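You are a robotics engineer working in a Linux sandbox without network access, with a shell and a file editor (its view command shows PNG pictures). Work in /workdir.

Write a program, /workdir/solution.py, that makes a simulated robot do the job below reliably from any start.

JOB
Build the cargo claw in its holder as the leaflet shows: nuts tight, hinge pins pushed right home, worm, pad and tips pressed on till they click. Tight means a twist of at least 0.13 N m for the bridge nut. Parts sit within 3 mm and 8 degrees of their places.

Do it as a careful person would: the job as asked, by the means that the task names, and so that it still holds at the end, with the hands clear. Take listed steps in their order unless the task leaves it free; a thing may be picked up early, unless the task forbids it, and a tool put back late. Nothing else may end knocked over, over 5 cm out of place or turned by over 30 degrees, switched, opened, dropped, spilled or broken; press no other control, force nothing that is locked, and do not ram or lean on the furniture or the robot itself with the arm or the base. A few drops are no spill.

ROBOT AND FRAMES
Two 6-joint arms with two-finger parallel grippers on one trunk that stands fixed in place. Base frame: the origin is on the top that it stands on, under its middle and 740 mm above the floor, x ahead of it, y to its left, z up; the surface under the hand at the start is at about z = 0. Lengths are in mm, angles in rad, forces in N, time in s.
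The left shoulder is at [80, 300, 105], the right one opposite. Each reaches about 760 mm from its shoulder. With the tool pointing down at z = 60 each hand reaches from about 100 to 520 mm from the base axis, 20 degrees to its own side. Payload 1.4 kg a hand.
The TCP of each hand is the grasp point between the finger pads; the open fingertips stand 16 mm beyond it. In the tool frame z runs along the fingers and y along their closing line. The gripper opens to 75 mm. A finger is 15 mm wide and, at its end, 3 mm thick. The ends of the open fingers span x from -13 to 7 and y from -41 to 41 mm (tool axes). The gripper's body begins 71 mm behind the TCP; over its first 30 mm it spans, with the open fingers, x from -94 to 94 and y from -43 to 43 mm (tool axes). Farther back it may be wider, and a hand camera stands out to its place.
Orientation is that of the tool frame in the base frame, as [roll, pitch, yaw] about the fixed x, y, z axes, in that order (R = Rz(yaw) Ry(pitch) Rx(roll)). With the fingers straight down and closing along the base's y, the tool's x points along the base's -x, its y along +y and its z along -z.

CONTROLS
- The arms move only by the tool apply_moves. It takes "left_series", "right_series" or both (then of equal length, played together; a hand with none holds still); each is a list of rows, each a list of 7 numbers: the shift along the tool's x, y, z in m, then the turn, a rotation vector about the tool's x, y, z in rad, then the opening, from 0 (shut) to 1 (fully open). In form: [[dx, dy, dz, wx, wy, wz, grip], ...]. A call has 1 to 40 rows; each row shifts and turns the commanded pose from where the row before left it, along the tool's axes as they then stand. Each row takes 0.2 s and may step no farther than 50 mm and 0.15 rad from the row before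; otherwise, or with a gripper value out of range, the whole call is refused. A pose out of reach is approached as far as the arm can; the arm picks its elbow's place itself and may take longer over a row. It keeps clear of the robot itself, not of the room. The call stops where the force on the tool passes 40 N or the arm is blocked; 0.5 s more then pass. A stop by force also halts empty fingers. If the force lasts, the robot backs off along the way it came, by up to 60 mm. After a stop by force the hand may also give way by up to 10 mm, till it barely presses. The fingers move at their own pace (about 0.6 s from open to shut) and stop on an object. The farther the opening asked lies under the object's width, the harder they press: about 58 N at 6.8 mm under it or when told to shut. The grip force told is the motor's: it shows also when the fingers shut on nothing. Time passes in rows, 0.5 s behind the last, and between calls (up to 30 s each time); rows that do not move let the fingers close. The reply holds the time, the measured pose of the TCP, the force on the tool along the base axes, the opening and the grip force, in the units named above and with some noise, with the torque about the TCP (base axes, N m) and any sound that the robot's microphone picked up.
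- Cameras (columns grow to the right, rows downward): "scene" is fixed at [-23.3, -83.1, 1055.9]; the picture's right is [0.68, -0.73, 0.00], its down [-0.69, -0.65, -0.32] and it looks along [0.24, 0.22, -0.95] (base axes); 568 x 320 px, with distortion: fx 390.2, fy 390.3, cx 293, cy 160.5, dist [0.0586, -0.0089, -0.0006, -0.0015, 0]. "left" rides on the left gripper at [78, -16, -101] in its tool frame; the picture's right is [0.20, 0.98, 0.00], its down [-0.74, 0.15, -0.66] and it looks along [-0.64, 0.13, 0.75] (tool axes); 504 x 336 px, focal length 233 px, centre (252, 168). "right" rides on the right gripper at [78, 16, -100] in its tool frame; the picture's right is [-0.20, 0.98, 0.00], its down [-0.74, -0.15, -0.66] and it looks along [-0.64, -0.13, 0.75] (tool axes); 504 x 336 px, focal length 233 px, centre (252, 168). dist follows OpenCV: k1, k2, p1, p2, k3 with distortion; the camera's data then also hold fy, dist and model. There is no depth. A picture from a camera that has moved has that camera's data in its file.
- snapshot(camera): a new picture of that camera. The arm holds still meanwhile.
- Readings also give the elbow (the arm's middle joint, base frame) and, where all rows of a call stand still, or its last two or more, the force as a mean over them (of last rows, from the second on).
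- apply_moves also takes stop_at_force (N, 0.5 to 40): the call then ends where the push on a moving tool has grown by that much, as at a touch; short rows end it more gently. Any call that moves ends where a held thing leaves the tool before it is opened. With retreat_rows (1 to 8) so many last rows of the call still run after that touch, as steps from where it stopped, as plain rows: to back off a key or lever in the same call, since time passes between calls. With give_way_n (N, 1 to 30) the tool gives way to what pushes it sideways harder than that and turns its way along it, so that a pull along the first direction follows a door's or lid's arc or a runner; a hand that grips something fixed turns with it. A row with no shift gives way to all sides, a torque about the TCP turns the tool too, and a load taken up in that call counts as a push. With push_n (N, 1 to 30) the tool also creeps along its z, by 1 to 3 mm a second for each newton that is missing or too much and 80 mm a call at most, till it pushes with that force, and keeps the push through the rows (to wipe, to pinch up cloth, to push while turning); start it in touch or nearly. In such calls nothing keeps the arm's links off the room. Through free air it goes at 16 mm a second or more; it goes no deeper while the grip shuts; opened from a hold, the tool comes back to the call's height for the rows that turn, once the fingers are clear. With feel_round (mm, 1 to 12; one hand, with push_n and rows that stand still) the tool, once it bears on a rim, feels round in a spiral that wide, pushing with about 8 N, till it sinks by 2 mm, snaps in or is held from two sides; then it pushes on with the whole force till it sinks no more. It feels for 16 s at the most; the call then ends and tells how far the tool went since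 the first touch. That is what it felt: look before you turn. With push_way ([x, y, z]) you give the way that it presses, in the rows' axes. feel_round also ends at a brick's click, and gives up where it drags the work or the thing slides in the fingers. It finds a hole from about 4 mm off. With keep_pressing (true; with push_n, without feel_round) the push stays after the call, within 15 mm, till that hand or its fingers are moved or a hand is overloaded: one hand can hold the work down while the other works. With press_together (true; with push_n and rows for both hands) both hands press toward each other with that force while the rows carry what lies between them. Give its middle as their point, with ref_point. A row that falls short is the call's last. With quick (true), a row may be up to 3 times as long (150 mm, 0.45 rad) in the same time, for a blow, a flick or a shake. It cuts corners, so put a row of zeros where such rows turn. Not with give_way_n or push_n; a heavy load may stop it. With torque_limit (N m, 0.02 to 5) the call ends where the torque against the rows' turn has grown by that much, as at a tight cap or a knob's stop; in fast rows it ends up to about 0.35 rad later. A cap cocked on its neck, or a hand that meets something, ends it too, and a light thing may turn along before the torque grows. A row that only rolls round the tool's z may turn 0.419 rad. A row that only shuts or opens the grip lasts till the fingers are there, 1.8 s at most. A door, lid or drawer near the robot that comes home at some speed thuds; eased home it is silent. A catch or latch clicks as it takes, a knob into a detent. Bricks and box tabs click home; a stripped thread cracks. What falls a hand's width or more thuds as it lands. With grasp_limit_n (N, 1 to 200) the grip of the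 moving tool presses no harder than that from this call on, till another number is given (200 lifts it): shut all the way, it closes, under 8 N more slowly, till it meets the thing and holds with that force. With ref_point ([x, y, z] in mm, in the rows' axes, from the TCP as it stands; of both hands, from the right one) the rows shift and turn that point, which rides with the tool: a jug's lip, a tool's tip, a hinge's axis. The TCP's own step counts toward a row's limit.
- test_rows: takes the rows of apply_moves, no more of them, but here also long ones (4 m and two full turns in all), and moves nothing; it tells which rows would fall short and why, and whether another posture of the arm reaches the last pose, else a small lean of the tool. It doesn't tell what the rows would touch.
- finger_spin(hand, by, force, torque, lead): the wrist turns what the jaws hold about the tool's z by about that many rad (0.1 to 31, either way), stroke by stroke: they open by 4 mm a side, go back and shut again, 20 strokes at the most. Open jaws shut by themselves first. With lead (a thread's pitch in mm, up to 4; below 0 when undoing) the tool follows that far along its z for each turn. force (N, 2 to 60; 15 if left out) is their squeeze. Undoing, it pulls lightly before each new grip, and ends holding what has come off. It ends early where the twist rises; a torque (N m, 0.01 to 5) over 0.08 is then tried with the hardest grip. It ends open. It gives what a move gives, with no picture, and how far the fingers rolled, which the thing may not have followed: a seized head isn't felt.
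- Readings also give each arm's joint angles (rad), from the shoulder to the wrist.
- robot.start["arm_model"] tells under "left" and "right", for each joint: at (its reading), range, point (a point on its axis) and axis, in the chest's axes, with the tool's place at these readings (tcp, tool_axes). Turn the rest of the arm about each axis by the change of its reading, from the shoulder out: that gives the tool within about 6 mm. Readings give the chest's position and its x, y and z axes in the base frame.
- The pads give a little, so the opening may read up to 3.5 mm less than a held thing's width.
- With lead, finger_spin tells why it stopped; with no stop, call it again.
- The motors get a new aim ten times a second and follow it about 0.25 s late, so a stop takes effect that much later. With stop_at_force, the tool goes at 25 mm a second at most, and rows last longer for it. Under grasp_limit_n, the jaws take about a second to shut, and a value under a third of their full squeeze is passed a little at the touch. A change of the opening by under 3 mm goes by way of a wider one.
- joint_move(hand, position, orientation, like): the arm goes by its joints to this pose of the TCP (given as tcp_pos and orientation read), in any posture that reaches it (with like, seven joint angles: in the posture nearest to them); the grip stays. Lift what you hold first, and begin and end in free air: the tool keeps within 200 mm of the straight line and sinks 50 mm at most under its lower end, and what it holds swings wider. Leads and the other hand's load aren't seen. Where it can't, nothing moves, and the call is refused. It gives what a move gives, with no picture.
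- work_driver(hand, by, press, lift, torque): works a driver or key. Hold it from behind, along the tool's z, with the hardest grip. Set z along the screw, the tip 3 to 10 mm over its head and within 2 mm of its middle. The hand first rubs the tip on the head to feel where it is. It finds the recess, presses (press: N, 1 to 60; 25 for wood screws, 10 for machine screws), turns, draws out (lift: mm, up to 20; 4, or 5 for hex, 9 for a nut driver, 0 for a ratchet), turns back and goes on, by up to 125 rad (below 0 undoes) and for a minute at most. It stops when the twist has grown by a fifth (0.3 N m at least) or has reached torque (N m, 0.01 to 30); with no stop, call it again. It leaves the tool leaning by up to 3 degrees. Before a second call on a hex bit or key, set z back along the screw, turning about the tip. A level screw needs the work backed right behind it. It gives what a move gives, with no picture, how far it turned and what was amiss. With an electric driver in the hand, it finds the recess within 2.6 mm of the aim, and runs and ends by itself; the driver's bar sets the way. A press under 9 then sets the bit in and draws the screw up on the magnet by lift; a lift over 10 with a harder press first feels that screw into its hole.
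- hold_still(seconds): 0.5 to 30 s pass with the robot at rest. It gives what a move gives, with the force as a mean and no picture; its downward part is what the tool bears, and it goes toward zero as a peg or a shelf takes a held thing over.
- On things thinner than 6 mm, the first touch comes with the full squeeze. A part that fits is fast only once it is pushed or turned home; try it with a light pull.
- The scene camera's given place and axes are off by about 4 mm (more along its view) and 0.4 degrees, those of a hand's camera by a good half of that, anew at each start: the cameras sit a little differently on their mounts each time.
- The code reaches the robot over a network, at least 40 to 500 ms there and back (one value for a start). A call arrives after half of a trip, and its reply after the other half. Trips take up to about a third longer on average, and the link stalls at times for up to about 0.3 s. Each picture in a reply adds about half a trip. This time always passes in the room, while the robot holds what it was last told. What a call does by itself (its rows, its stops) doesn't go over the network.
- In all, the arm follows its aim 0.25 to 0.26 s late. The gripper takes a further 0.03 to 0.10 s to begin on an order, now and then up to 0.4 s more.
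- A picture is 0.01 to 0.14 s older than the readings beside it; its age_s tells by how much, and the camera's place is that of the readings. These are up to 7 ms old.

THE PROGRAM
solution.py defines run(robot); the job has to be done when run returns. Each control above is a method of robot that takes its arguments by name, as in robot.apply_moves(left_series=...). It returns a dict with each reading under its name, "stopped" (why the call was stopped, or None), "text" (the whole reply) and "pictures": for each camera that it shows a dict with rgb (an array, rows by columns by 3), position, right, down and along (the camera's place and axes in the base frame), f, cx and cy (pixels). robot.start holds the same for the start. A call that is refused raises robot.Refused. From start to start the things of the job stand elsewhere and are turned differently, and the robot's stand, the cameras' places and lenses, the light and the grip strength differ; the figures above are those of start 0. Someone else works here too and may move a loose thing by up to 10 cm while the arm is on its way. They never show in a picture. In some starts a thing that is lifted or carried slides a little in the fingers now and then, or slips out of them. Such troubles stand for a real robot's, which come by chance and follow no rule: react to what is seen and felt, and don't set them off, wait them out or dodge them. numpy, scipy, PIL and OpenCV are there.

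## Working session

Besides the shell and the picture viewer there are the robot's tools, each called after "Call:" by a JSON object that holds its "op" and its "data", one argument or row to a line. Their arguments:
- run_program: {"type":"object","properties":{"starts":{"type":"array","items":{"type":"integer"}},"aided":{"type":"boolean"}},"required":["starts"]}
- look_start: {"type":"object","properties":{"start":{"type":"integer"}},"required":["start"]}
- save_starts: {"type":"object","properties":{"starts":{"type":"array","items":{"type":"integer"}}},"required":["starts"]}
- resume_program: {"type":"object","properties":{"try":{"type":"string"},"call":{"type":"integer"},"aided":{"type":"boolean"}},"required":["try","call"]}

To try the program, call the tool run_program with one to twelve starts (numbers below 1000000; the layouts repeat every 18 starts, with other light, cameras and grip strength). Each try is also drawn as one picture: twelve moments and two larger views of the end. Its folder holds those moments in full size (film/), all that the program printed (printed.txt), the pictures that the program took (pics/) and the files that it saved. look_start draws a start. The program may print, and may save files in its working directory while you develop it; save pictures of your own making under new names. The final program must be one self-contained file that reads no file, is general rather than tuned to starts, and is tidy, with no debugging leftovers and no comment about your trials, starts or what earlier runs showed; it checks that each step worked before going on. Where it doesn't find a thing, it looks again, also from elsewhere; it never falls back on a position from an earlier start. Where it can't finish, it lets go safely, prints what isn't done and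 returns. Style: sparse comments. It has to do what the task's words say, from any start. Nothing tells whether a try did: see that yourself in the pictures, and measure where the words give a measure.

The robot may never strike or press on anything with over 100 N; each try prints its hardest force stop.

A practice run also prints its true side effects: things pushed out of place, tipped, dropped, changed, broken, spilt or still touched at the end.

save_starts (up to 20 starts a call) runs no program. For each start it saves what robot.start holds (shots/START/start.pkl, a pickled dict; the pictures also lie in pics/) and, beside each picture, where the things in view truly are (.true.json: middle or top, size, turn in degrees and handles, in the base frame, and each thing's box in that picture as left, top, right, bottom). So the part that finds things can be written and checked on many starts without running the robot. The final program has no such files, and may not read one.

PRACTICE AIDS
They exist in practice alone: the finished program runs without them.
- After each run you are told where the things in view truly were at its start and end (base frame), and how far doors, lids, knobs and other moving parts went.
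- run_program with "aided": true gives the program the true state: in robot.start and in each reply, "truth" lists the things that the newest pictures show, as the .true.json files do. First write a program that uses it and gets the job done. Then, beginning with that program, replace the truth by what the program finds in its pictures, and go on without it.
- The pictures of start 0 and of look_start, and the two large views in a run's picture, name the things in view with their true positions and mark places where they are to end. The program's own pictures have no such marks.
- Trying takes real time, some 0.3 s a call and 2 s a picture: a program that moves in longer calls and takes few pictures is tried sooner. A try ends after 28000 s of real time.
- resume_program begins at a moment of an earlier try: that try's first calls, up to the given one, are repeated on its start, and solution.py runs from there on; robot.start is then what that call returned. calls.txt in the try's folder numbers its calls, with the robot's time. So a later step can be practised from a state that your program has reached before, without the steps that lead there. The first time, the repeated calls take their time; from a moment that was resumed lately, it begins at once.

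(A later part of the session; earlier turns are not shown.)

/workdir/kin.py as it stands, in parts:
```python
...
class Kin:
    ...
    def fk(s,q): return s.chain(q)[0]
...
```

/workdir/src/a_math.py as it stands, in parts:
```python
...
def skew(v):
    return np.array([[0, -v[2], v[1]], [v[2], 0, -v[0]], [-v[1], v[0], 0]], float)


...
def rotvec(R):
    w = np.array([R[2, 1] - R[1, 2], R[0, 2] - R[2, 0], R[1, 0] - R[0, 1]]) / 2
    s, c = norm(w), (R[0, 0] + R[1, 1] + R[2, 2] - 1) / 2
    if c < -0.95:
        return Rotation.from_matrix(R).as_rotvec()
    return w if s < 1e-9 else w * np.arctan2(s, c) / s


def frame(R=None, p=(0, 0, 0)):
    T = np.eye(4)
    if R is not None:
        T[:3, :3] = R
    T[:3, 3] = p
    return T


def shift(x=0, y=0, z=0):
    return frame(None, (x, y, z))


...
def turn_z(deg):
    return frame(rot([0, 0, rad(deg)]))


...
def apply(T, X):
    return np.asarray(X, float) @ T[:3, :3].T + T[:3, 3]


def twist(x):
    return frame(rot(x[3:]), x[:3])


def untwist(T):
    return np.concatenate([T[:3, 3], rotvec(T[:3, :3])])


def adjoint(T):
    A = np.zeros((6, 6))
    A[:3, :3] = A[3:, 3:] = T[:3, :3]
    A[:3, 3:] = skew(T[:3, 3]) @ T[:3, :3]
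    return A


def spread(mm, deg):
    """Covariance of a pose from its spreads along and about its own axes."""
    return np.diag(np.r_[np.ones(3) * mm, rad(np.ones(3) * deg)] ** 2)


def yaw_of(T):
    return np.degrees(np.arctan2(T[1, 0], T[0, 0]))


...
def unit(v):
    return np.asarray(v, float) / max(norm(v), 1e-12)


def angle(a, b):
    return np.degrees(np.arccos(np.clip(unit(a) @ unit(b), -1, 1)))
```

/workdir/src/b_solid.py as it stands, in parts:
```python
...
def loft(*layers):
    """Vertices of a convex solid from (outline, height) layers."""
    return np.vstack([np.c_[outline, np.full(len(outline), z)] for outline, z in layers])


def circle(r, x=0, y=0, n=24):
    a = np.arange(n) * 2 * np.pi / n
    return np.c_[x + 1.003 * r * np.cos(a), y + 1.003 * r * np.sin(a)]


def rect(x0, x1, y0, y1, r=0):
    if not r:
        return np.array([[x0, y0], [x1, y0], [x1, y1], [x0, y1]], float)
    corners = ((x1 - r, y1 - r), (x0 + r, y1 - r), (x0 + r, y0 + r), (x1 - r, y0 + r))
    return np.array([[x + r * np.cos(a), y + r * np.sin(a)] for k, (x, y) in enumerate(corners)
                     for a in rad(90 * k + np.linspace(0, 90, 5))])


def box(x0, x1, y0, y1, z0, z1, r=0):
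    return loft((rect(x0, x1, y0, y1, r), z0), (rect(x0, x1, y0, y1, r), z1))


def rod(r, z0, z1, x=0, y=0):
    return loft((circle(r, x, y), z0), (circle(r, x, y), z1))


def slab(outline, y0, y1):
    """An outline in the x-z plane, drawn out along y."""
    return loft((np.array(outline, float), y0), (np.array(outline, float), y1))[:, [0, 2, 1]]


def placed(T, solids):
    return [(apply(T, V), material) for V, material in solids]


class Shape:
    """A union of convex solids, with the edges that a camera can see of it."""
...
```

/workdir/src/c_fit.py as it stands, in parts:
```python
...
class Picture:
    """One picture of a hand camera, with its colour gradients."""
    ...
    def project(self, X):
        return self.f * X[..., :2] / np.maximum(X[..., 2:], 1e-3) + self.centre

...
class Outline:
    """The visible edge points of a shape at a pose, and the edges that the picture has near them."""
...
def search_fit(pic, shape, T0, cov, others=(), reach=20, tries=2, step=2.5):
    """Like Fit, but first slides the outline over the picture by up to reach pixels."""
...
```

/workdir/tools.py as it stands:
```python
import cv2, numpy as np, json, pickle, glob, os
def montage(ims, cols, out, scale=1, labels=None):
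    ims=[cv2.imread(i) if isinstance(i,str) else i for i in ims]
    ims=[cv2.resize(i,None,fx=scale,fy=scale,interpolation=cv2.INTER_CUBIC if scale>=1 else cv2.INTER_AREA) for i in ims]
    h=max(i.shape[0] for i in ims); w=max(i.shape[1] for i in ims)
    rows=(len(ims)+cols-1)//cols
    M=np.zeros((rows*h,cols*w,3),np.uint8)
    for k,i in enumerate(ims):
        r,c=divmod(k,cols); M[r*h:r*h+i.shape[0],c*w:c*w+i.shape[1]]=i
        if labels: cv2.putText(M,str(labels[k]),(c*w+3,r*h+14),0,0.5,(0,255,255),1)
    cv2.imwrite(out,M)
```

View /workdir/v/a.png

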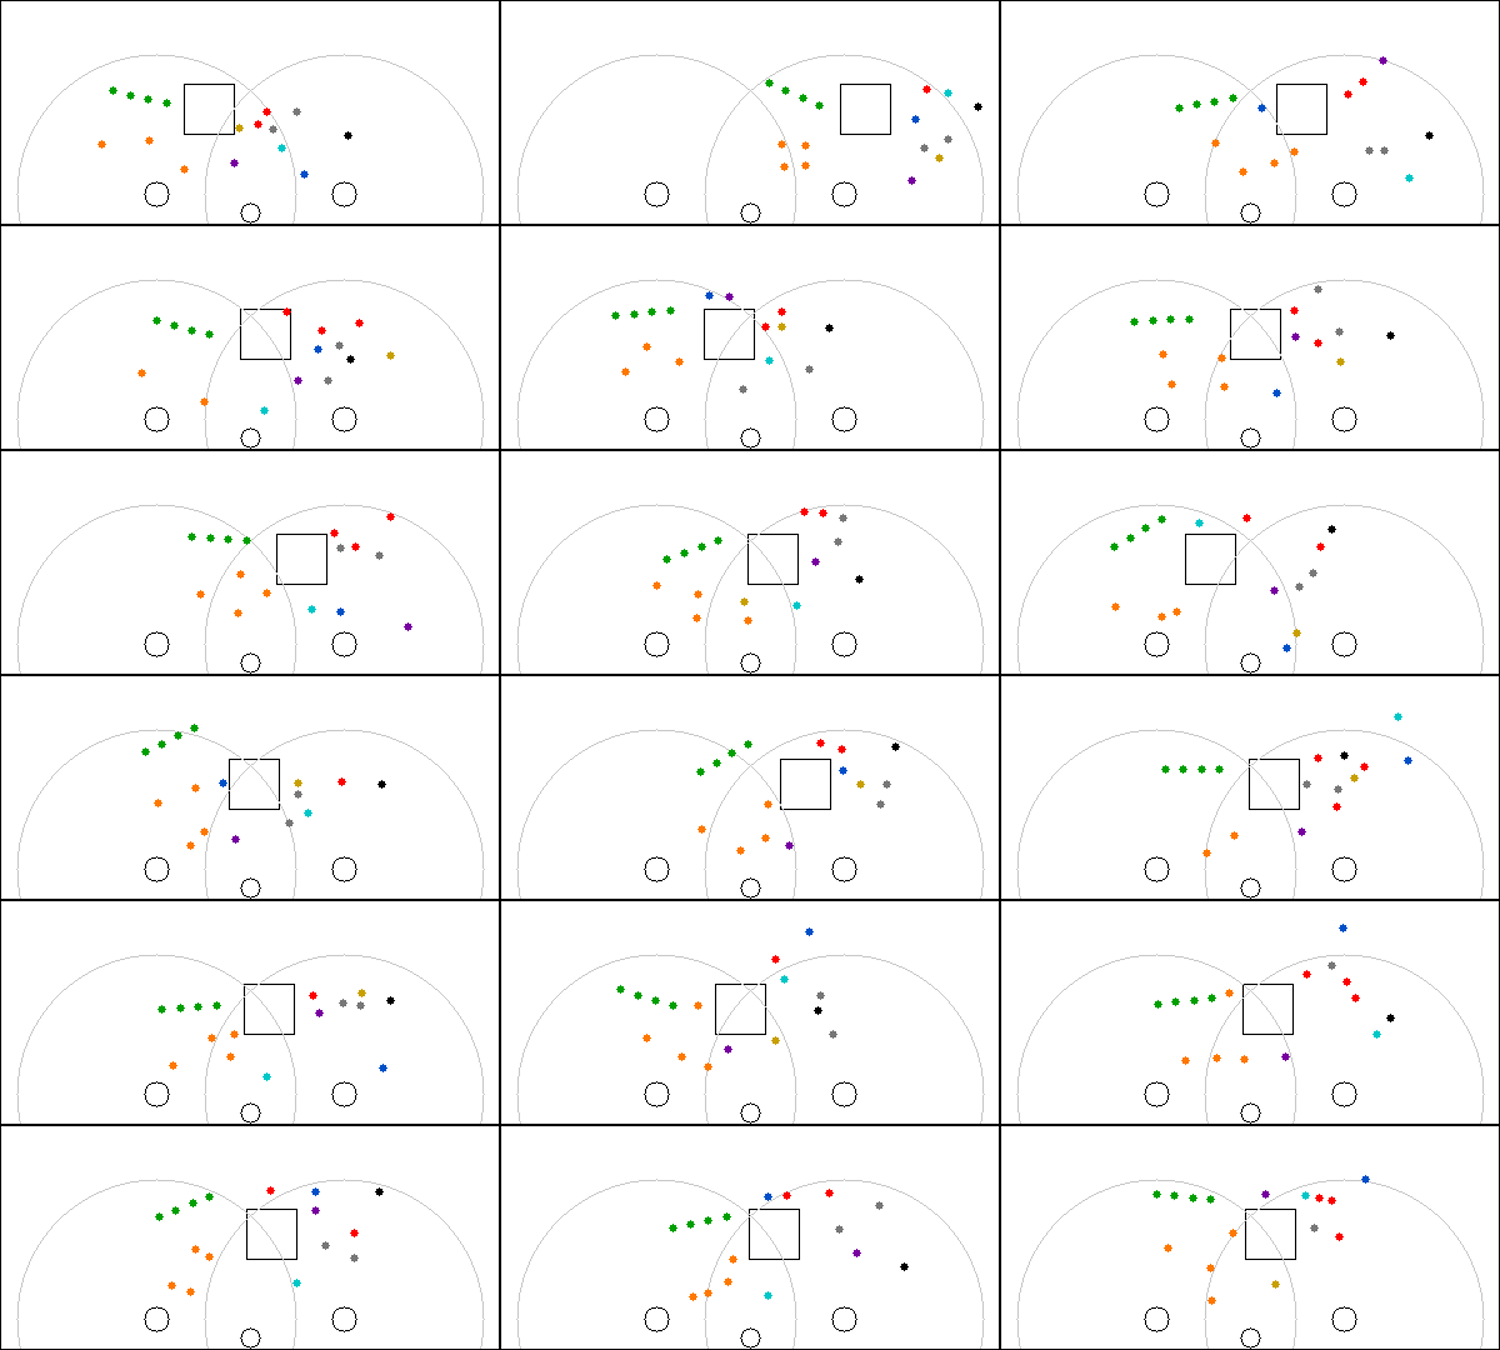

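```bash
cd /workdir && cat > src/d_arm.py <<'EOF'
# ---------------------------------------------------------------- the arms

class Setback(Exception):
    """A step went wrong in a way that a fresh look and another try may mend."""


class Belief:
    """Mean and covariance of all the small unknowns: the arms' errors and the poses of things."""

    def __init__(self):
        self.x, self.P = np.zeros(0), np.zeros((0, 0))

    def add(self, mean, sd):
        first = len(self.x)
        self.x = np.r_[self.x, np.ones(6) * mean]
        self.P = np.pad(self.P, (0, 6))
        self.P[first:, first:] = np.diag((np.ones(6) * sd) ** 2)
        return slice(first, first + 6)

    def reset(self, block, cov):
        self.x[block] = self.P[block] = self.P[:, block] = 0
        self.P[block, block] = cov

    def fade(self, block, keep, sd):
        self.x[block] *= keep
        self.P[block] *= keep
        self.P[:, block] *= keep
        self.P[block, block] += np.diag(sd ** 2) * (1 - keep ** 2)

    def absorb(self, H, before, change, after):
        """Takes in that H @ x has moved by change and its covariance has shrunk from before to after."""
        K = np.linalg.solve(before, H @ self.P).T
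        self.x += K @ change
        self.P -= K @ (before - after) @ K.T
        self.P = (self.P + self.P.T) / 2


class Linkage:
    """An arm's kinematics. Its angles are heading, shoulder, elbow, wrist pitch, wrist tilt and roll."""

    def __init__(self, model, chest):
        real = [i for i, (low, high) in enumerate(model["range"]) if high > low]
        at, span, P, A = (np.array(model[k], float)[real] for k in ("at", "range", "point", "axis"))
        P += chest
        tool = frame(Rotation.from_matrix(np.array(model["tool_axes"]).T).as_matrix(), np.add(model["tcp"], chest))
        wrist = P[5] + unit(A[5]) * ((P[4] - P[5]) @ unit(A[5]))
        ahead = np.cross(A[1], UP)
        self.base = P[0] * [1, 1, 0]
        plane = (np.array([P[1], P[2], P[3], wrist]) - self.base) @ np.array([ahead, UP]).T
        self.shoulder, self.lengths = plane[0], norm(np.diff(plane, axis=0), axis=1)
        self.wrist = apply(inv(tool), wrist)
        now = self.solve(tool)
        signs = np.sign((self.chain(now)[2] * A).sum(1))
        self.limits = np.sort(now[:, None] + signs[:, None] * (span - at[:, None]))

    def chain(self, q):
        """The tool's pose, and a point and the axis of each joint."""
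        H, pitch = rot(UP * q[0]), np.cumsum(q[1:4])
        steps = np.c_[np.sin(pitch), np.cos(pitch)] * self.lengths[:, None]
        P = self.base + np.cumsum(np.vstack([self.shoulder, steps]), axis=0) @ np.array([H[:, 0], UP])
        M = H @ rot([0, pitch[2], 0])
        R = M @ rot([q[4], 0, 0]) @ rot(UP * q[5])
        axes = np.array([UP, H[:, 1], H[:, 1], H[:, 1], M[:, 0], R[:, 2]])
        return frame(R, P[3] - R @ self.wrist), np.vstack([self.base, P, P[3]]), axes

    def pose(self, q):
        return self.chain(q)[0]

    def solve(self, T):
        """Angles for one or many tool poses; nan where the arm is too short."""
        R = T[..., :3, :3]
        W = T[..., :3, 3] + R @ self.wrist - self.base
        heading = np.arctan2(W[..., 1], W[..., 0])
        c, s = np.cos(heading)[..., None], np.sin(heading)[..., None]
        ahead, side = c * R[..., 0, :] + s * R[..., 1, :], c * R[..., 1, :] - s * R[..., 0, :]
        pitch = np.arctan2(ahead[..., 2], R[..., 2, 2]) % (2 * np.pi)
        r = np.hypot(W[..., 0], W[..., 1]) - self.shoulder[0] - self.lengths[2] * np.sin(pitch)
        z = W[..., 2] - self.shoulder[1] - self.lengths[2] * np.cos(pitch)
        a, b = self.lengths[:2]
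        bend = (r * r + z * z - a * a - b * b) / (2 * a * b)
        elbow = np.arccos(np.where(abs(bend) < 1, bend, np.nan))
        shoulder = np.arctan2(r, z) - np.arctan2(b * np.sin(elbow), a + b * np.cos(elbow))
        return np.stack([heading, shoulder, elbow, pitch - shoulder - elbow, -np.arcsin(np.clip(side[..., 2], -1, 1)),
                         np.arctan2(side[..., 0], side[..., 1])], -1)

    def room(self, q):
        """How far the angles keep from the joints' ends."""
        return np.nan_to_num(np.minimum(q - self.limits[:, 0], self.limits[:, 1] - q).min(-1), nan=-1)

    @staticmethod
    def load(q):
        """Rough torques of the arm's own weight, in N m."""
        upper, fore, hand = np.moveaxis(np.sin(np.cumsum(q[..., 1:4], axis=-1)), -1, 0)
        wrist = hand * (1.0 + 0.5 * np.cos(q[..., 4]))
        tilt = 0.5 * np.sin(q[..., 4]) * np.cos(q[..., 1:4].sum(-1))
        return np.stack([0 * tilt, 8.6 * upper + 5.2 * fore + wrist, 5.2 * fore + wrist, wrist, tilt, 0 * tilt], -1)


def camera_pose(data):
    axes = np.array([data["right"], data["down"], data["along"]]).T
    return frame(Rotation.from_matrix(axes).as_matrix(), data["position"])


class Arm:
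    """One arm: where it truly is, and how to move it in spite of its soft, sticky joints."""

    DRIFT = np.array([1.5, 1.5, 2, 3, 3, 3]) / 1000
    WIDEST = 75.0

    def __init__(self, robot, name, belief):
        self.robot, self.name, self.belief = robot, name, belief
        self.link = Linkage(robot.start["arm_model"][name], np.array(robot.start["chest position"], float))
        self.offset = belief.add(np.array([0, 0, 10, 14, 0, 0]) / 1000, np.array([25, 12, 15, 30, 32, 30]) / 1000)
        self.play = belief.add(np.array([-3, -1, -0.5, -1.5, -2, -3]) / 1000, np.array([1, 0.7, 0.7, 1.5, 1.5, 2]) / 1000)
        self.sag = belief.add(np.array([0, 0.3, 0, 6, 14, 0]) / 1000, np.array([0, 0.7, 0.9, 2, 4, 0]) / 1000)
        self.drift = belief.add(0, self.DRIFT)
        self.stand = belief.add(0, np.array([2, 2, 1.5, 0.005, 0.005, 0.001]))
        self.mount = belief.add(0, np.array([1.8, 1.8, 3, 0.005, 0.005, 0.005]))
        self.way, self.q, self.held = np.zeros(6), None, None
        self.lag = np.array([[5, 18, 21, 17, 14, 16], [6, 19, 15, 16, 14, 16]]) / 1000
        self.read(robot.start)
        self.aim, self.opening = self.q.copy(), self.width
        self.lens = inv(self.link.pose(self.q)) @ camera_pose(robot.start["pictures"][name])

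    def read(self, reply):
        get = lambda key: np.array(reply[f"{self.name}_{key}"], float)
        self.note(frame(Rotation.from_euler("xyz", get("orientation")).as_matrix(), get("tcp_pos")))
        self.width, self.force, self.moment = float(get("grip_width")), get("contact_force"), get("moment")
        self.squeeze, self.text = float(get("finger_force")), reply["text"]

    def note(self, T):
        q = self.link.solve(T)
        if self.q is not None:
            self.way = np.clip(self.way + (q - self.q) * (abs(q - self.q) > 0.001) / 0.003, -1, 1)
            self.belief.fade(self.drift, np.exp(-norm(q - self.q) / 0.5), self.DRIFT)
        self.q = q

    def bend(self, q):
        x = self.belief.x
        return x[self.offset] + x[self.drift] + x[self.play] * self.way + x[self.sag] * self.link.load(q)

    def footing(self):
        return shift(*self.link.base) @ twist(self.belief.x[self.stand]) @ shift(*-self.link.base)

    def tool(self, q=None):
        q = self.q if q is None else q
        return self.footing() @ self.link.pose(q + self.bend(q))

    def joints_for(self, T):
        """The readings at which the tool truly has the pose, or the poses, T."""
        q = self.link.solve(inv(self.footing()) @ T)
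        return q - self.bend(q)

    def lens_pose(self):
        return self.lens @ twist(self.belief.x[self.mount])

    def place(self):
        """The tool's pose, and its world twist per change of the belief."""
        T, P, A = self.link.chain(self.q + self.bend(self.q))
        J, G = np.vstack([np.cross(P, A).T, A.T]), np.zeros((6, len(self.belief.x)))
        G[:, self.offset] = G[:, self.drift] = J
        G[:, self.play], G[:, self.sag] = J * self.way, J * self.link.load(self.q)
        G[:, self.stand] = adjoint(shift(*self.link.base))
        return self.footing() @ T, G

    def camera(self):
        T, G = self.place()
        C = T @ self.lens_pose()
        G[:, self.mount] = adjoint(C)
        return C, G

    def jacobian(self, point):
        """Shift of a point that rides with the tool, and turn of the tool, per turn of each joint."""
        _, P, A = self.link.chain(self.q + self.bend(self.q))
        return np.vstack([np.cross(A, apply(inv(self.footing()), point) - P).T, A.T])

    def snapshot(self):
        data = self.robot.snapshot(camera=self.name)["pictures"][self.name]
        self.note(camera_pose(data) @ inv(self.lens))
        return Picture(data)

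    def rows(self, aims, opening):
        poses = [self.link.pose(q) for q in [self.aim, *aims]]
        steps = [untwist(inv(a) @ b) for a, b in zip(poses, poses[1:])]
        return [[*(s[:3] / 1000).tolist(), *s[3:].tolist(), float(np.clip(opening / self.WIDEST, 0, 1))] for s in steps]

    def spaced(self, aims):
        """The aims, with more between them where a row would be too long."""
        out = []
        for a, b in zip([self.aim, *aims], aims):
            step = untwist(inv(self.link.pose(a)) @ self.link.pose(b))
            n = int(max(norm(step[:3]) / 44, norm(step[3:]) / 0.135)) + 1
            out += [a + (b - a) * k / n for k in range(1, n + 1)]
        return out

    def send(self, aims, opening=None, **options):
        """Plays commanded angles as rows. Tells whether all of them ran."""
        self.opening = self.opening if opening is None else opening
        aims = self.spaced(aims)
        for first in range(0, len(aims), 40):
            part = aims[first:first + 40]
            reply = self.robot.apply_moves(**{self.name + "_series": self.rows(part, self.opening)}, **options)
            self.read(reply)
            self.aim = part[-1]
            if reply["stopped"] or "out of reach" in reply["text"]:
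                self.aim = self.q.copy()
                return False
        return True

    def lead(self, change):
        """How far the aim must run ahead for the joints to move by change."""
        return np.where(change > 0, self.lag[1], self.lag[0]) * np.tanh(change / 0.002)

    def within_limits(self, q):
        return np.clip(q, self.link.limits[:, 0] + 0.004, self.link.limits[:, 1] - 0.004)

    def resample(self, path, speed):
        """Angles along a path from here, one a row, at about speed mm/s and easing out."""
        dense = [self.q]
        for q in path:
            n = int(abs(q - dense[-1]).max() / 0.04) + 1
            dense += list(dense[-1] + (q - dense[-1]) * np.arange(1, n + 1)[:, None] / n)
        poses = [self.link.pose(q) for q in dense]
        steps = [untwist(inv(a) @ b) for a, b in zip(poses, poses[1:])]
        time = np.cumsum([0] + [max(norm(s[:3]) / speed, norm(s[3:]) / min(0.62, speed / 150)) + 1e-6 for s in steps])
        n = int(time[-1] / 0.2 + 0.8) + 1
        pace = np.minimum(np.minimum(np.arange(1, n + 1), np.arange(n, 0, -1)) / 1.7, 1)
        at = np.cumsum(pace) / pace.sum() * time[-1]
        return np.array([np.interp(at, time, joint) for joint in np.transpose(dense)]).T

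    def follow(self, path, speed=190, opening=None, rest=1, **options):
        """Moves through a list of angles, as they will be read."""
        path, start = self.resample(path, speed), self.q
        change = np.diff(np.vstack([start, path]), axis=0)
        aims = list(self.within_limits(path + self.lead(change)))
        if not self.send(aims + aims[-1:] * rest, opening, **options):
            return False
        went = (abs(change[-1]) > 0.004) & (abs(path[-1] - start) > 0.03) & (abs(change[-1]) < 0.03) & (rest > 0)
        for j in np.flatnonzero(went):
            k = int(change[-1, j] > 0)
            self.lag[k, j] += 0.15 * np.clip(abs(self.aim[j] - self.q[j]) - self.lag[k, j], -0.008, 0.008)
        return True

    def line(self, goal, start=None):
        """Angles along a straight line to a true tool pose."""
        start = self.tool() if start is None else start
        step = untwist(inv(start) @ goal)
        n = int(norm(step[:3]) / 15 + norm(step[3:]) / 0.1) + 1
        return self.joints_for(np.array([start @ twist(step * k / n) for k in range(1, n + 1)]))

    def wait(self, rows=1, opening=None):
        return self.send([self.aim] * rows, opening)

    def nudge(self, goal, point, tight):
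        """One correction toward a tool pose, by the joints that will do it most exactly.

        tight holds the errors that count as one unit: a 3 x 3 weighting for the point (in tool axes)
        and an angle for the turn. Returns the error in such units before the correction."""
        T = self.tool()
        at = apply(T, point)
        weight = np.zeros((6, 6))
        weight[:3, :3], weight[3:, 3:] = tight[0], np.eye(3) / rad(tight[1])
        error = weight @ np.r_[apply(goal, point) - at, rotvec(goal[:3, :3] @ T[:3, :3].T)]
        if norm(error) < 1:
            return norm(error)
        J, best = weight @ self.jacobian(at), (np.inf, None)
        scatter = (J * J).sum(0) * (np.array([1.0, 3.5, 3.5, 1.8, 1.8, 2.5]) / 1000) ** 2
        for chosen in itertools.product((0, 1), repeat=6):
            part = J * chosen
            change = np.linalg.solve(part.T @ part + np.eye(6), part.T @ error)
            cost = norm(error - J @ change) ** 2 + 0.6 * scatter @ chosen
            if any(chosen) and cost < best[0] and self.link.room(self.q + change) > 0.005:
                best = cost, change
        if best[1] is None or not self.send([self.within_limits(self.q + best[1] + self.lead(4 * best[1]))] * 2):
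            raise Setback("the arm cannot get there")
        return norm(error)

    def settle(self, goal, point=(0, 0, 0), mm=0.5, slack=2.0, way=UP, deg=1.5, tries=6):
        """Trims the tool to within mm across way, slack along it, and deg. Tells whether it got there."""
        along = np.outer(way, way)
        tight = (np.eye(3) - along) / mm + along / slack, deg
        return any(self.nudge(goal, point, tight) < 1 for _ in range(tries))
EOF
cat > lib.py <<'EOF'
import glob,os,sys,pickle,time
sys.path.insert(0,'/workdir')
for _f in sorted(glob.glob('/workdir/src/*.py')): exec(compile(open(_f).read(),_f,'exec'))
from tools import montage
np.set_printoptions(precision=2,suppress=True,linewidth=170)
def draw(pic,lines,k=3,win=None,gam=0.7):
    im=pic.rgb[:,:,::-1]
    if win is None: win=(0,0,504,336)
    x0,y0,w,h=win
    M=np.array([[k,0,-k*x0+(k-1)/2],[0,k,-k*y0+(k-1)/2]],float)
    o=cv2.warpAffine(im,M,(int(w*k),int(h*k)),flags=cv2.INTER_CUBIC); o=(255*np.clip(o/230.,0,1)**gam).astype(np.uint8)
    for uv,c in lines:
        for i,p in enumerate(uv):
            q=M@[p[0],p[1],1]
            if abs(q).max()>1e4: continue
            cc=c if isinstance(c,tuple) else ((0,200,0) if c[i]>0.3 else (0,0,255))
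            cv2.circle(o,(int(q[0]*8),int(q[1]*8)),8,cc,-1,cv2.LINE_AA,3)
    return o
def fituv(f): return (f.line.pic.project(apply(f.T,f.line.X)),f.w)
class Fake:
    def __init__(s,n): s.start=pickle.load(open(f'/workdir/shots/{n}/start.pkl','rb'))
EOF
python - <<'EOF'
from lib import *
from kin import Kin
for h in ('left','right'):
    R=Fake(0); A=Arm(R,h,Belief()); K=Kin(R.start['arm_model'][h],R.start['chest position']); print(A.link.limits.T,A.link.lengths,A.link.shoulder,A.link.wrist,A.q)
    rng=np.random.default_rng(0); E=[]
    for _ in range(200):
        q=K.q0+rng.uniform(-.5,.5,6)*[2,1,1,1,2,4]; T=K.fk(q); u=A.link.solve(T); E.append(np.r_[norm(untwist(inv(T)@A.link.pose(u))),abs(u-A.q)-abs(q-K.q0)])
    print(np.abs(E).max(0)*1000)
D=pickle.load(open('cal3.pkl','rb'))
for o in D[:3]+D[30:33]:
    A=Arm(Fake(o['s']),o['h'],Belief()); u=A.link.solve(o['K'].fk(o['q'])); print(o['h'],o['tau'],A.link.load(u),u[4],o['q'][4])
EOF
```

```text
[[-3.02 -1.54 -0.21 -1.3  -1.54 -2.06]
 [ 2.58  2.06  2.81  1.78  1.54  2.06]] [264.03 252.23  74.04] [ 20. 105.] [ -44.02    0.06 -166.28] [-0.01  0.43  1.13  1.58  0.01 -0.01]
[0.   0.27 0.25 0.6  0.55 0.58 0.43]
[[-2.58 -1.54 -0.2  -1.3  -1.54 -2.06]
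 [ 3.02  2.06  2.81  1.78  1.54  2.06]] [264.01 252.32  74.03] [ 20. 105.] [ -44.03    0.07 -166.23] [ 0.01  0.44  1.05  1.67 -0.01  0.02]
[0.   0.12 0.64 1.72 0.7  0.26 0.18]
left [0.   6.93 6.34 1.12 0.13 0.  ] [-0.    6.57  5.99  0.79 -0.1  -0.  ] 0.24111480278300707 1.3298383341503517
left [ 0.    7.16  6.36  1.15 -0.05 -0.  ] [0.   6.79 6.   0.81 0.03 0.  ] -0.08341518586168832 1.6543787232268803
left [ 0.    8.44  6.04  0.83 -0.11  0.  ] [0.   8.11 5.73 0.54 0.08 0.  ] -0.18004061456841616 1.7510001149611054
right [0.   8.08 5.57 0.36 0.13 0.  ] [0.   7.84 5.33 0.15 0.1  0.  ] -0.1925554518249431 1.3782523690961708
right [ 0.    8.14  5.65  0.45 -0.02  0.  ] [-0.    7.88  5.39  0.22 -0.01 -0.  ] 0.030287770791969867 1.601088885968809
right [ 0.    5.52  5.94  0.73 -0.08  0.  ] [-0.    5.23  5.64  0.46 -0.06 -0.  ] 0.12104249754053907 1.6917455518699471
```

```bash
cd /workdir && cat >> src/b_solid.py <<'EOF'


def lathe(*layers, x=0, y=0):
    """A convex body of revolution from (radius, height) pairs."""
    return loft(*[(circle(r, x, y), z) for r, z in layers])


def square(half):
    return rect(-half, half, -half, half)
EOF
cat > src/e_parts.py <<'EOF'
# ---------------------------------------------------------------- what the things look like

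STUD, HINGE = 26.92, (46.02, 0, 63.6)
CLEVISES = [turn_z(45 + 90 * k) for k in range(4)]


def holder_solids():
    solids = [(box(-80, 80, -80, 80, 0, 10, 8.6), "plate"), (box(-51.55, 51.55, -51.55, 51.55, 10, 14.65, 4), "grey"),
              (box(-10.66, 10.66, -13.76, -10.91, 14.65, 34.65), "grey"),
              (box(-10.66, 10.66, 31.39, 33.17, 14.65, 34.65), "grey")]
    for s in (-1, 1):
        solids += [(rod(5.12, 14.65, 77, s * STUD), "post"),
                   (lathe((2.64, 77), (2.64, 96.65), (1.64, 98.65), x=s * STUD), "bright"),
                   (box(s * 10.66, s * 13.68, -13.76, 33.17, 14.65, 34.65), "grey")]
    cheek = [(32.97, 14.65), (58.77, 14.65), (58.77, 70.8), (55.92, 73.65), (35.82, 73.65), (32.97, 70.8)]
    for k, clevis in enumerate(CLEVISES):
        solids += placed(turn_z(90 * k), [(box(52.75, 61.31, -15.24, 15.24, 10, 19.3), "black")])
        solids += placed(clevis, [
            (slab(cheek, 6.19, 12.85), "grey"), (slab(cheek, -12.85, -6.19), "grey"),
            (box(32.97, 58.77, -6.19, 6.19, 14.65, 51.6), "grey"), (box(56.9, 58.77, -6.19, 6.19, 51.6, 57.5), "grey"),
            (box(32.97, 35.7, -6.19, 6.19, 51.6, 57.5), "grey"),
            (slab(circle(5.08, HINGE[0], HINGE[2]), -12.9, -12), "brass"),
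            (slab(circle(2.26, HINGE[0], HINGE[2]), -12.95, -12), "hole")])
    return solids


def servo_solids():
    body = [(box(-10, 10, -10.2, 30.4, z0, z1), m)
            for z0, z1, m in ((0, 9.1, "black"), (9.1, 26.5, "purple"), (26.5, 37, "black"))]
    flanges = [(box(-9.3, 9.3, y0, y1, 26.8, 28.8), "black") for y0, y1 in ((-17.6, -10.2), (30.4, 37.8))]
    return body + flanges + [(lathe((2.8, 37), (2.8, 43), (1.8, 44)), "brass")]


def bridge_solids():
    solids = [(rod(11.6, 0, 11.5), "blue"), (lathe((3.4, 11.5), (3.4, 17), (2.4, 18)), "steel"),
              (box(-STUD, STUD, -3.5, 3.5, 0, 11.1), "blue")]
    for x in (-STUD, STUD):
        solids += [(rod(6.45, 0, 11.3, x), "blue"), (rod(2.4, 10, 11.35, x), "hole")]
    return solids


def jaw_solids(side):
    """One jaw, with its pad at y = 0."""
    layers = [(rect(back, front, side * inner, side * outer), z) for z, back, front, inner, outer in (
        (14, -3.74, 5.95, -0.24, 2.62), (8, -11.36, 5.41, 0.06, 4.05), (0, -19.78, 5.47, 0.46, 5.46),
        (-11.92, -30.6, 5.57, 1.06, 7.45), (-49.72, -62, 5.86, 2.95, 23), (-70, -94, 5.9, 3, 23))]
    return [(loft(a, b), "jaw") for a, b in zip(layers, layers[1:])]


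HOLDER = Shape(holder_solids())
JAWS = {side: Shape(jaw_solids(side)) for side in (-1, 1)}
PALM = Shape([(box(-90, 14, -43, 43, -100, -56), "jaw")])
EOF
cat > src/f_world.py <<'EOF'
# ---------------------------------------------------------------- where the things are

class Thing:
    """A shape with an uncertain pose on the table, on another thing or in a hand."""

    def __init__(self, belief, name, shape, T, cov):
        self.belief, self.name, self.shape = belief, name, shape
        self.block = belief.add(0, 0)
        self.middle = (shape.V.min(0) + shape.V.max(0)) / 2
        self.radius = norm(shape.V - self.middle, axis=1).max()
        self.put(None, T, cov)

    def put(self, parent, T, cov):
        self.parent, self.origin = parent, T
        self.belief.reset(self.block, cov)

    def local(self):
        return self.origin @ twist(self.belief.x[self.block])

    def place(self):
        """The pose, and its world twist per change of the belief."""
        W, G = self.parent.place() if self.parent else (np.eye(4), np.zeros((6, len(self.belief.x))))
        W = W @ self.local()
        G[:, self.block] = adjoint(W)
        return W, G

    def pose(self):
        if self.parent is None:
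            return self.local()
        return (self.parent.tool() if isinstance(self.parent, Arm) else self.parent.pose()) @ self.local()


class View:
    """A fresh picture of a hand camera, in which things can be measured."""

    def __init__(self, arm, things, pic=None):
        self.arm, self.things, self.belief = arm, things, arm.belief
        self.pic = pic or arm.snapshot()

    def hand(self):
        T = inv(self.arm.lens_pose())
        return [(PALM, T)] + [(JAWS[s], T @ shift(0, s * self.arm.width / 2)) for s in JAWS]

    def others(self, thing, T):
        """The hand, and the things that lie before or behind the one at T."""
        eye, items = inv(self.arm.camera()[0]), self.hand()
        P = apply(T, thing.middle)
        for other in self.things:
            if other is not thing:
                U = eye @ other.pose()
                Q = apply(U, other.middle)
                if rad(angle(P, Q)) < 1.2 * (thing.radius / norm(P) + other.radius / norm(Q)) + 0.05:
                    items.append((other.shape, U))
        return items

    def blur(self, thing, T):
        """Covariance of what a model's flaws make of a fitted pose; depth is the least sure."""
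        P = apply(T, thing.middle)
        along, scale = T[:3, :3].T @ unit(P), norm(P) / self.pic.f
        cov = spread(0.15 * scale + 0.03, np.degrees(0.2 * scale / thing.radius))
        cov[:3, :3] += np.outer(along, along) * (0.12 * scale * norm(P) / thing.radius) ** 2
        A = adjoint(shift(*thing.middle))
        return A @ cov @ A.T

    def fit(self, thing):
        """Fits a thing about where it is believed to be."""
        (C, eye), (W, G) = self.arm.camera(), thing.place()
        H, T = adjoint(inv(W)) @ (G - eye), inv(C) @ W
        cov, P = H @ self.belief.P @ H.T + self.blur(thing, T), apply(T, thing.middle)
        J = (np.eye(3) - np.outer(unit(P), unit(P))) @ T[:3, :3] @ np.c_[np.eye(3), -skew(thing.middle)]
        reach = 3 * np.sqrt(np.linalg.eigvalsh(J @ cov @ J.T)[-1]) * self.pic.f / max(P[2], 30)
        step = float(np.clip(thing.radius * self.pic.f / norm(P) / 25, 1.3, 3))
        if reach > 5:
            fit = search_fit(self.pic, thing.shape, T, cov, self.others(thing, T), min(reach, 60), step=step)
        else:
            fit = Fit(self.pic, thing.shape, T, cov, self.others(thing, T), step=step)
        fit.H, fit.before, fit.change = H, cov, untwist(inv(T) @ fit.T)
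        return fit

    def take(self, fit):
        self.belief.absorb(fit.H, fit.before, fit.change, fit.cov)

    def measure(self, thing, score=0.42, surprise=6.0):
        """Fits a thing and, if the fit is good, learns from it."""
        fit = self.fit(thing)
        good = fit.score > score and fit.count > 15 and fit.surprise < surprise
        if good:
            self.take(fit)
        return good, fit

    def measure_jaws(self):
        """Learns how the camera sits on the hand."""
        for side, shape in JAWS.items():
            lens = self.arm.lens_pose()
            T = inv(lens) @ shift(0, side * self.arm.width / 2)
            H = np.zeros((6, len(self.belief.x)))
            H[:, self.arm.mount] = -adjoint(inv(T))
            cov = H @ self.belief.P @ H.T + spread([0.1, 0.25, 0.15], 0.15)
            fit = search_fit(self.pic, shape, T, cov, [item for item in self.hand() if item[0] is not shape], 12)
            if fit.score > 0.4 and fit.surprise < 6:
                self.belief.absorb(H, cov, untwist(inv(T) @ fit.T), fit.cov)
            yield fit
EOF
cat > t2.py <<'EOF'
from lib import *
HY=pickle.load(open('holders.pkl','rb')); JT=pickle.load(open('jaw.pkl','rb'))[1]; k=0
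for d in sorted(glob.glob('runs/007*')):
    s=int(d.split('start')[1]); B=Belief(); R=Fake(s); arms={h:Arm(R,h,B) for h in ('left','right')}
    hold=Thing(B,'holder',HOLDER,shift(325,HY[s][1],0),spread([15,15,0.01],[0.01,0.01,2])); t=time.time()
    for h,A in arms.items():
        L=pickle.load(open(f'{d}/{h}.pkl','rb')); out=[]
        for i,l in enumerate(L):
            if l['tag']=='mutual' or (l['tag']=='grip' and i in(2,4,5)): continue
            A.note(camera_pose(l['pic'])@inv(A.lens)); A.width=l['w']; v=View(A,[hold],Picture(l['pic']))
            if l['tag']=='grip': out+=['%.2f/%.1f'%(f.score,f.surprise) for f in v.measure_jaws()]
            else:
                if len(out)==6: out.append(str((untwist(JT[k]@A.lens_pose())*[1,1,1,57,57,57]).round(1)))
                g,f=v.measure(hold); out.append('%.2f/%.1f/%.1f'%(f.score,f.surprise,norm(f.change[:3])))
        k+=1; print(s,h,*out[:20]); print('   ',(B.x[A.offset]*1000).round(),(B.x[A.play]*1000).round(),B.x[A.stand]*[1,1,1,57,57,57])
    print(hold.pose()[:3,3],yaw_of(hold.pose()),time.time()-t)
EOF
python t2.py
```

```text
12 left 0.66/2.4 0.80/5.4 0.71/2.6 0.82/2.9 0.88/2.0 0.82/1.1 [-0.1 -0.6  3.1  0.   0.  -0.1] 0.74/1.4/18.0 0.67/2.7/1.8 0.74/3.7/4.6 0.65/2.4/1.9 0.71/1.9/2.0 0.71/3.8/4.7 0.71/2.1/2.2 0.69/3.2/3.1 0.69/3.0/3.6 0.66/3.8/3.5 0.69/4.7/5.0 0.71/1.6/1.3 0.71/2.3/2.2
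    [14.  3. -6. 46. -6. 32.] [-3. -1.  1. -1. -2. -4.] [ 0.15  0.01  0.95  0.3  -0.3   0.  ]
12 right 0.76/2.9 0.61/2.6 0.78/1.3 0.69/1.3 0.78/1.0 0.87/0.8 [-0.1  0.2 -1.6 -0.   0.1 -0.1] 0.62/0.4/5.7 0.61/1.7/2.0 0.68/1.6/2.8 0.70/1.6/1.4 0.63/1.4/1.3 0.71/2.3/2.5 0.69/2.8/3.2 0.60/1.8/0.9 0.67/1.3/1.2 0.67/2.8/2.5 0.62/1.2/1.2 0.64/1.0/0.6 0.69/2.6/2.8
    [ 5. -1.  2. 10. -6.  5.] [-3. -1. -0. -2. -2. -5.] [ 0.08 -0.33 -1.61 -0.14 -0.24  0.  ]
[320.45 -64.89   0.  ] 0.41290597978571 2.648763656616211
13 left 0.67/1.8 0.77/9.4 0.73/1.8 0.78/9.3 0.81/4.1 0.79/6.4 [-1.5 -0.8  8.1  0.4 -0.  -0.1] 0.70/2.3/20.3 0.63/2.7/3.4 0.66/4.1/5.3 0.69/5.9/4.2 0.68/5.4/6.4 0.69/5.5/6.5 0.66/4.5/4.4 0.65/3.0/4.7 0.68/2.6/2.2 0.65/1.8/1.7 0.67/2.2/2.3 0.68/2.3/1.6 0.71/5.0/5.3
    [-12.   4.  -7. -19.   2.  23.] [-4. -1. -0. -4. -3. -8.] [-0.52  0.33  4.97  0.41 -0.56 -0.  ]
13 right 0.79/1.4 0.65/1.3 0.83/1.0 0.71/0.8 0.82/0.8 0.88/0.6 [-0.1  0.1 -0.7 -0.   0.1 -0. ] 0.75/1.8/4.6 0.69/1.7/1.1 0.71/3.5/6.4 0.73/4.0/0.6 0.75/3.0/3.9 0.75/1.7/1.4 0.72/2.1/2.2 0.72/1.8/0.8 0.75/2.2/2.9 0.75/1.6/1.6 0.68/2.7/2.0 0.72/1.5/1.4 0.69/2.5/3.2
    [-27.   1.   8.   2. -44.  38.] [ -3.  -1.  -0.  -4.  -3. -10.] [ 0.25 -3.46 -0.35 -0.49 -0.46 -0.  ]
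[328.74  32.23  -0.  ] -0.8099239836186272 2.483250617980957
15 left 0.68/4.2 0.77/9.2 0.74/1.4 0.77/10.0 0.87/4.1 0.77/6.6 [-1.5 -0.9  8.   0.3  0.  -0.2] 0.68/1.6/8.6 0.68/2.7/3.3 0.72/7.8/7.6 0.65/1.2/1.4 0.71/7.8/7.8 0.68/3.2/4.4 0.64/5.2/5.6 0.69/4.3/4.3 0.72/7.7/8.2 0.69/1.4/0.6 0.70/6.0/6.2 0.66/3.5/3.2 0.68/2.6/2.9
    [ -3.  -1.  -1.   8.  -6. -55.] [-2. -1. -0. -1. -2. -1.] [-0.18  0.36  2.9   0.08 -0.69 -0.  ]
15 right 0.73/1.1 0.57/3.8 0.76/1.4 0.66/1.5 0.78/1.0 0.83/2.8 [ 0.1  0.4 -2.1  0.  -0.  -0. ] 0.67/1.5/13.8 0.65/1.5/2.8 0.65/1.2/1.0 0.64/2.9/5.2 0.64/1.7/1.9 0.64/1.6/1.3 0.63/2.2/2.0 0.69/1.3/1.4 0.65/1.9/2.5 0.66/2.3/1.9 0.68/2.2/1.8 0.64/1.3/1.3 0.70/1.9/1.8
    [ 9. -4. -1. 18. 41.  2.] [-3. -0. -1. -1. -1. -2.] [ 0.03 -0.39 -1.93 -0.03 -0.41  0.  ]
[323.67 -71.68  -0.  ] -0.12787555802446868 2.9297139644622803
2 left 0.68/0.7 0.82/1.4 0.70/0.5 0.83/0.8 0.88/0.7 0.80/0.7 [ 0.1  0.  -0.6 -0.  -0.1 -0. ] 0.63/0.9/11.8 0.64/1.3/1.2 0.67/1.9/1.6 0.64/3.3/5.5 0.62/3.4/3.8 0.69/1.9/1.7 0.66/3.9/1.9 0.67/3.5/2.5 0.71/2.0/0.3 0.63/2.2/1.6 0.63/1.2/0.9 0.63/2.1/1.4 0.65/1.5/1.4
    [ 4. -0.  8. 40.  3. -8.] [-3. -0. -0. -1. -2. -4.] [ 0.08  0.21 -2.02  0.57 -0.97  0.  ]
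2 right 0.78/1.1 0.62/1.1 0.78/0.4 0.67/0.7 0.80/0.5 0.77/0.7 [-0.1 -0.1 -0.  -0.   0.   0. ] 0.67/3.3/20.1 0.65/1.7/2.0 0.67/2.0/1.6 0.72/1.5/2.3 0.68/1.3/0.9 0.68/1.3/1.9 0.69/0.9/0.9 0.71/1.6/1.1 0.67/1.0/0.3 0.70/1.2/1.5 0.68/1.2/0.7 0.68/1.1/0.8 0.69/1.2/1.0
    [ 33.   6.  -6. -40.  28.  19.] [-3. -0. -1. -1. -2. -5.] [-1.12  0.3   1.4   0.06 -0.29  0.  ]
[ 331.22 -161.28    0.  ] 2.1694318996239597 2.8086535930633545
5 left 0.68/3.3 0.70/11.0 0.76/1.9 0.74/10.1 0.84/4.8 0.78/7.4 [-2.1 -0.2  8.3  0.6  0.2  0.1] 0.70/1.8/10.9 0.72/4.3/5.2 0.72/2.3/2.2 0.72/3.0/1.9 0.68/3.8/3.9 0.65/3.4/5.3 0.68/5.2/3.9 0.70/3.5/2.9 0.70/7.1/5.6 0.68/3.3/2.7 0.70/4.9/3.5 0.68/1.2/1.3 0.72/2.6/1.6
    [ 9.  2. -1. 44. 48. -4.] [-1. -1. -0. -2. -3. -2.] [ 0.02  0.28  2.63  0.11 -0.23  0.  ]
5 right 0.78/1.4 0.61/2.1 0.81/1.3 0.68/1.1 0.81/0.7 0.82/0.6 [-0.2  0.2 -0.9  0.   0.1 -0. ] 0.70/1.8/15.5 0.73/1.9/2.2 0.72/1.3/2.4 0.72/2.2/1.9 0.74/1.2/0.6 0.71/0.7/0.5 0.72/1.4/2.3 0.73/1.1/1.1 0.71/0.9/1.2 0.75/1.5/1.9 0.75/1.2/1.1 0.74/1.3/0.9 0.74/0.6/0.5
    [-13.  -7.  13.  51. -12.  15.] [-3. -1. -0. -1. -2. -3.] [ 0.37 -2.82 -1.16 -0.25 -0.14 -0.  ]
[314.43 -21.1   -0.  ] -0.5394068355101711 2.7551724910736084
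9 left 0.68/1.3 0.83/2.0 0.71/0.8 0.82/1.1 0.86/2.6 0.83/1.1 [-0.2  0.3 -1.   0.1  0.1 -0. ] 0.73/1.2/15.0 0.69/2.6/4.2 0.70/5.2/4.5 0.71/2.4/2.3 0.72/3.7/0.9 0.70/2.9/3.1 0.70/5.0/1.9 0.72/3.3/4.8 0.73/5.5/1.3 0.70/1.9/1.3 0.75/4.3/1.6 0.71/5.3/3.0 0.71/3.7/3.6
    [ -5.  -1.   7.  41. -35.  -2.] [ -3.  -2.   0.  -3.  -4. -21.] [ 0.07 -0.02  0.33  0.1  -0.22 -0.  ]
9 right 0.80/1.3 0.62/1.3 0.83/0.9 0.73/1.1 0.83/0.6 0.82/1.5 [-0.  -0.2  0.9 -0.   0.   0. ] 0.72/2.3/16.6 0.74/5.6/4.2 0.76/4.6/6.2 0.75/2.1/3.4 0.74/5.8/2.7 0.69/3.2/2.0 0.75/3.7/2.2 0.69/3.1/1.7 0.72/2.1/2.0 0.73/2.6/0.8 0.74/1.3/1.2 0.74/3.4/1.9 0.76/1.5/0.8
    [ 13.   7.   3.  52.  33. -41.] [ -3.  -1.  -0.  -4.  -5. -19.] [ 0.11 -0.37 -0.18 -0.28 -0.33  0.  ]
[312.69 -17.67  -0.  ] 0.24528328583336473 2.9068353176116943
```

```bash
cd /workdir && python - <<'EOF'
from lib import *
JT=pickle.load(open('jaw.pkl','rb'))[1]; k=0; ims=[]
for d in sorted(glob.glob('runs/007*')):
    s=int(d.split('start')[1]); B=Belief(); R=Fake(s)
    for h in ('left','right'):
        A=Arm(R,h,B); L=pickle.load(open(f'{d}/{h}.pkl','rb'))
        l=L[0]; M=inv(l['T'])@camera_pose(l['pic'])
        print(s,h,A.lens[:3,3],M[:3,3],inv(JT[k])[:3,3],(untwist(inv(A.lens)@inv(JT[k]))*[1,1,1,57,57,57]).round(1),l['pic']['f'],[round(l['w'],1) for l in L[:6]]); k+=1
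EOF
```

```text
12 left [  78.59  -16.53 -100.21] [ 78.27 -16.59 -99.94] [  75.61  -16.56 -101.16] [-0.6  2.8  1.2 -0.1  0.  -0. ] 233.2 [75.0, 56.0, 38.0, 23.0, 11.1, 0.0]
12 right [  78.26   15.29 -100.97] [  78.15   15.29 -100.93] [  77.66   19.35 -100.59] [ 4.1 -0.4  0.1  0.1  0.3  0.2] 233.2 [75.0, 56.0, 38.0, 23.0, 11.1, 0.0]
13 left [  77.72  -15.74 -100.31] [  77.94  -15.99 -100.05] [  81.12  -13.54 -104.34] [ 2.8  0.5 -4.9  0.1 -0.1  0.1] 233.2 [74.9, 55.9, 37.9, 23.0, 11.0, 0.0]
13 right [  77.77   17.2  -101.3 ] [  77.2    17.25 -101.  ] [ 76.55  18.51 -98.18] [ 1.5 -1.4  3.   0.1 -0.   0.1] 233.2 [74.9, 55.9, 37.9, 23.0, 11.0, 0.0]
15 left [ 77.86 -16.68 -99.96] [  78.02  -16.32 -100.11] [ 77.6  -16.88 -97.53] [-0.3 -1.4  2.   0.2 -0.2 -0.1] 233.2 [74.9, 56.2, 37.8, 23.0, 10.9, 0.0]
15 right [  77.27   15.2  -101.53] [  76.92   15.2  -101.24] [ 76.8   14.47 -97.99] [-0.6 -1.9  3.1 -0.1  0.1 -0. ] 233.2 [74.9, 56.2, 37.8, 23.0, 10.9, 0.0]
2 left [  77.96  -16.58 -100.23] [  78.27  -16.61 -100.19] [  78.3   -17.49 -100.05] [-0.8 -0.5 -0.2 -0.  -0.1  0.2] 233.2 [74.9, 55.9, 38.0, 22.9, 10.9, 0.0]
2 right [  77.89   15.36 -101.24] [  77.4    15.36 -100.79] [ 76.11  14.23 -99.41] [-0.7  0.3  2.7 -0.  -0.1 -0.1] 233.2 [74.9, 55.9, 38.0, 22.9, 10.9, 0.0]
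5 left [  78.05  -16.08 -100.06] [  77.68  -16.25 -100.1 ] [ 78.   -14.75 -99.23] [ 1.3 -0.3  0.8  0.1  0.   0. ] 233.2 [75.0, 55.9, 38.1, 23.0, 11.1, 0.0]
5 right [  77.3    16.15 -100.86] [  77.27   16.04 -100.74] [ 75.24  14.14 -99.18] [-1.5  0.7  2.9 -0.2 -0.1  0.2] 233.2 [75.0, 55.9, 38.1, 23.0, 11.1, 0.0]
9 left [  77.9   -15.45 -100.21] [  78.19  -15.75 -100.29] [ 76.57 -14.85 -96.94] [ 0.3 -1.1  3.4  0.  -0.2 -0. ] 233.2 [75.0, 56.1, 38.0, 23.1, 10.9, 0.0]
9 right [  78.01   17.15 -101.24] [  77.64   17.24 -100.76] [  79.23   16.3  -101.09] [-1.1 -0.9 -0.6 -0.1 -0.  -0. ] 233.2 [75.0, 56.1, 38.0, 23.1, 10.9, 0.0]
```

```bash
cd /workdir && python - <<'EOF'
from lib import *
JT=pickle.load(open('jaw.pkl','rb'))[1]; ims=[]
for k,d,h,i in ((4,'007_start15','left',0),(4,'007_start15','left',3),(5,'007_start15','right',1),(8,'007_start5','left',1)):
    l=pickle.load(open(f'runs/{d}/{h}.pkl','rb'))[i]; pic=Picture(l['pic']); T=JT[k]; items=[(PALM,T)]+[(JAWS[s],T@shift(0,s*l['w']/2)) for s in JAWS]; L=[]
    for sh,U in items[1:]:
        o=Outline(pic,sh,U,[x for x in items if x[0] is not sh]); L.append((o.uv,(0,255,0)))
    ims.append(draw(pic,L,1.9,(50,90,400,246),0.5))
montage(ims,2,'v/a.png')
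EOF
```

```text
(no output)
```

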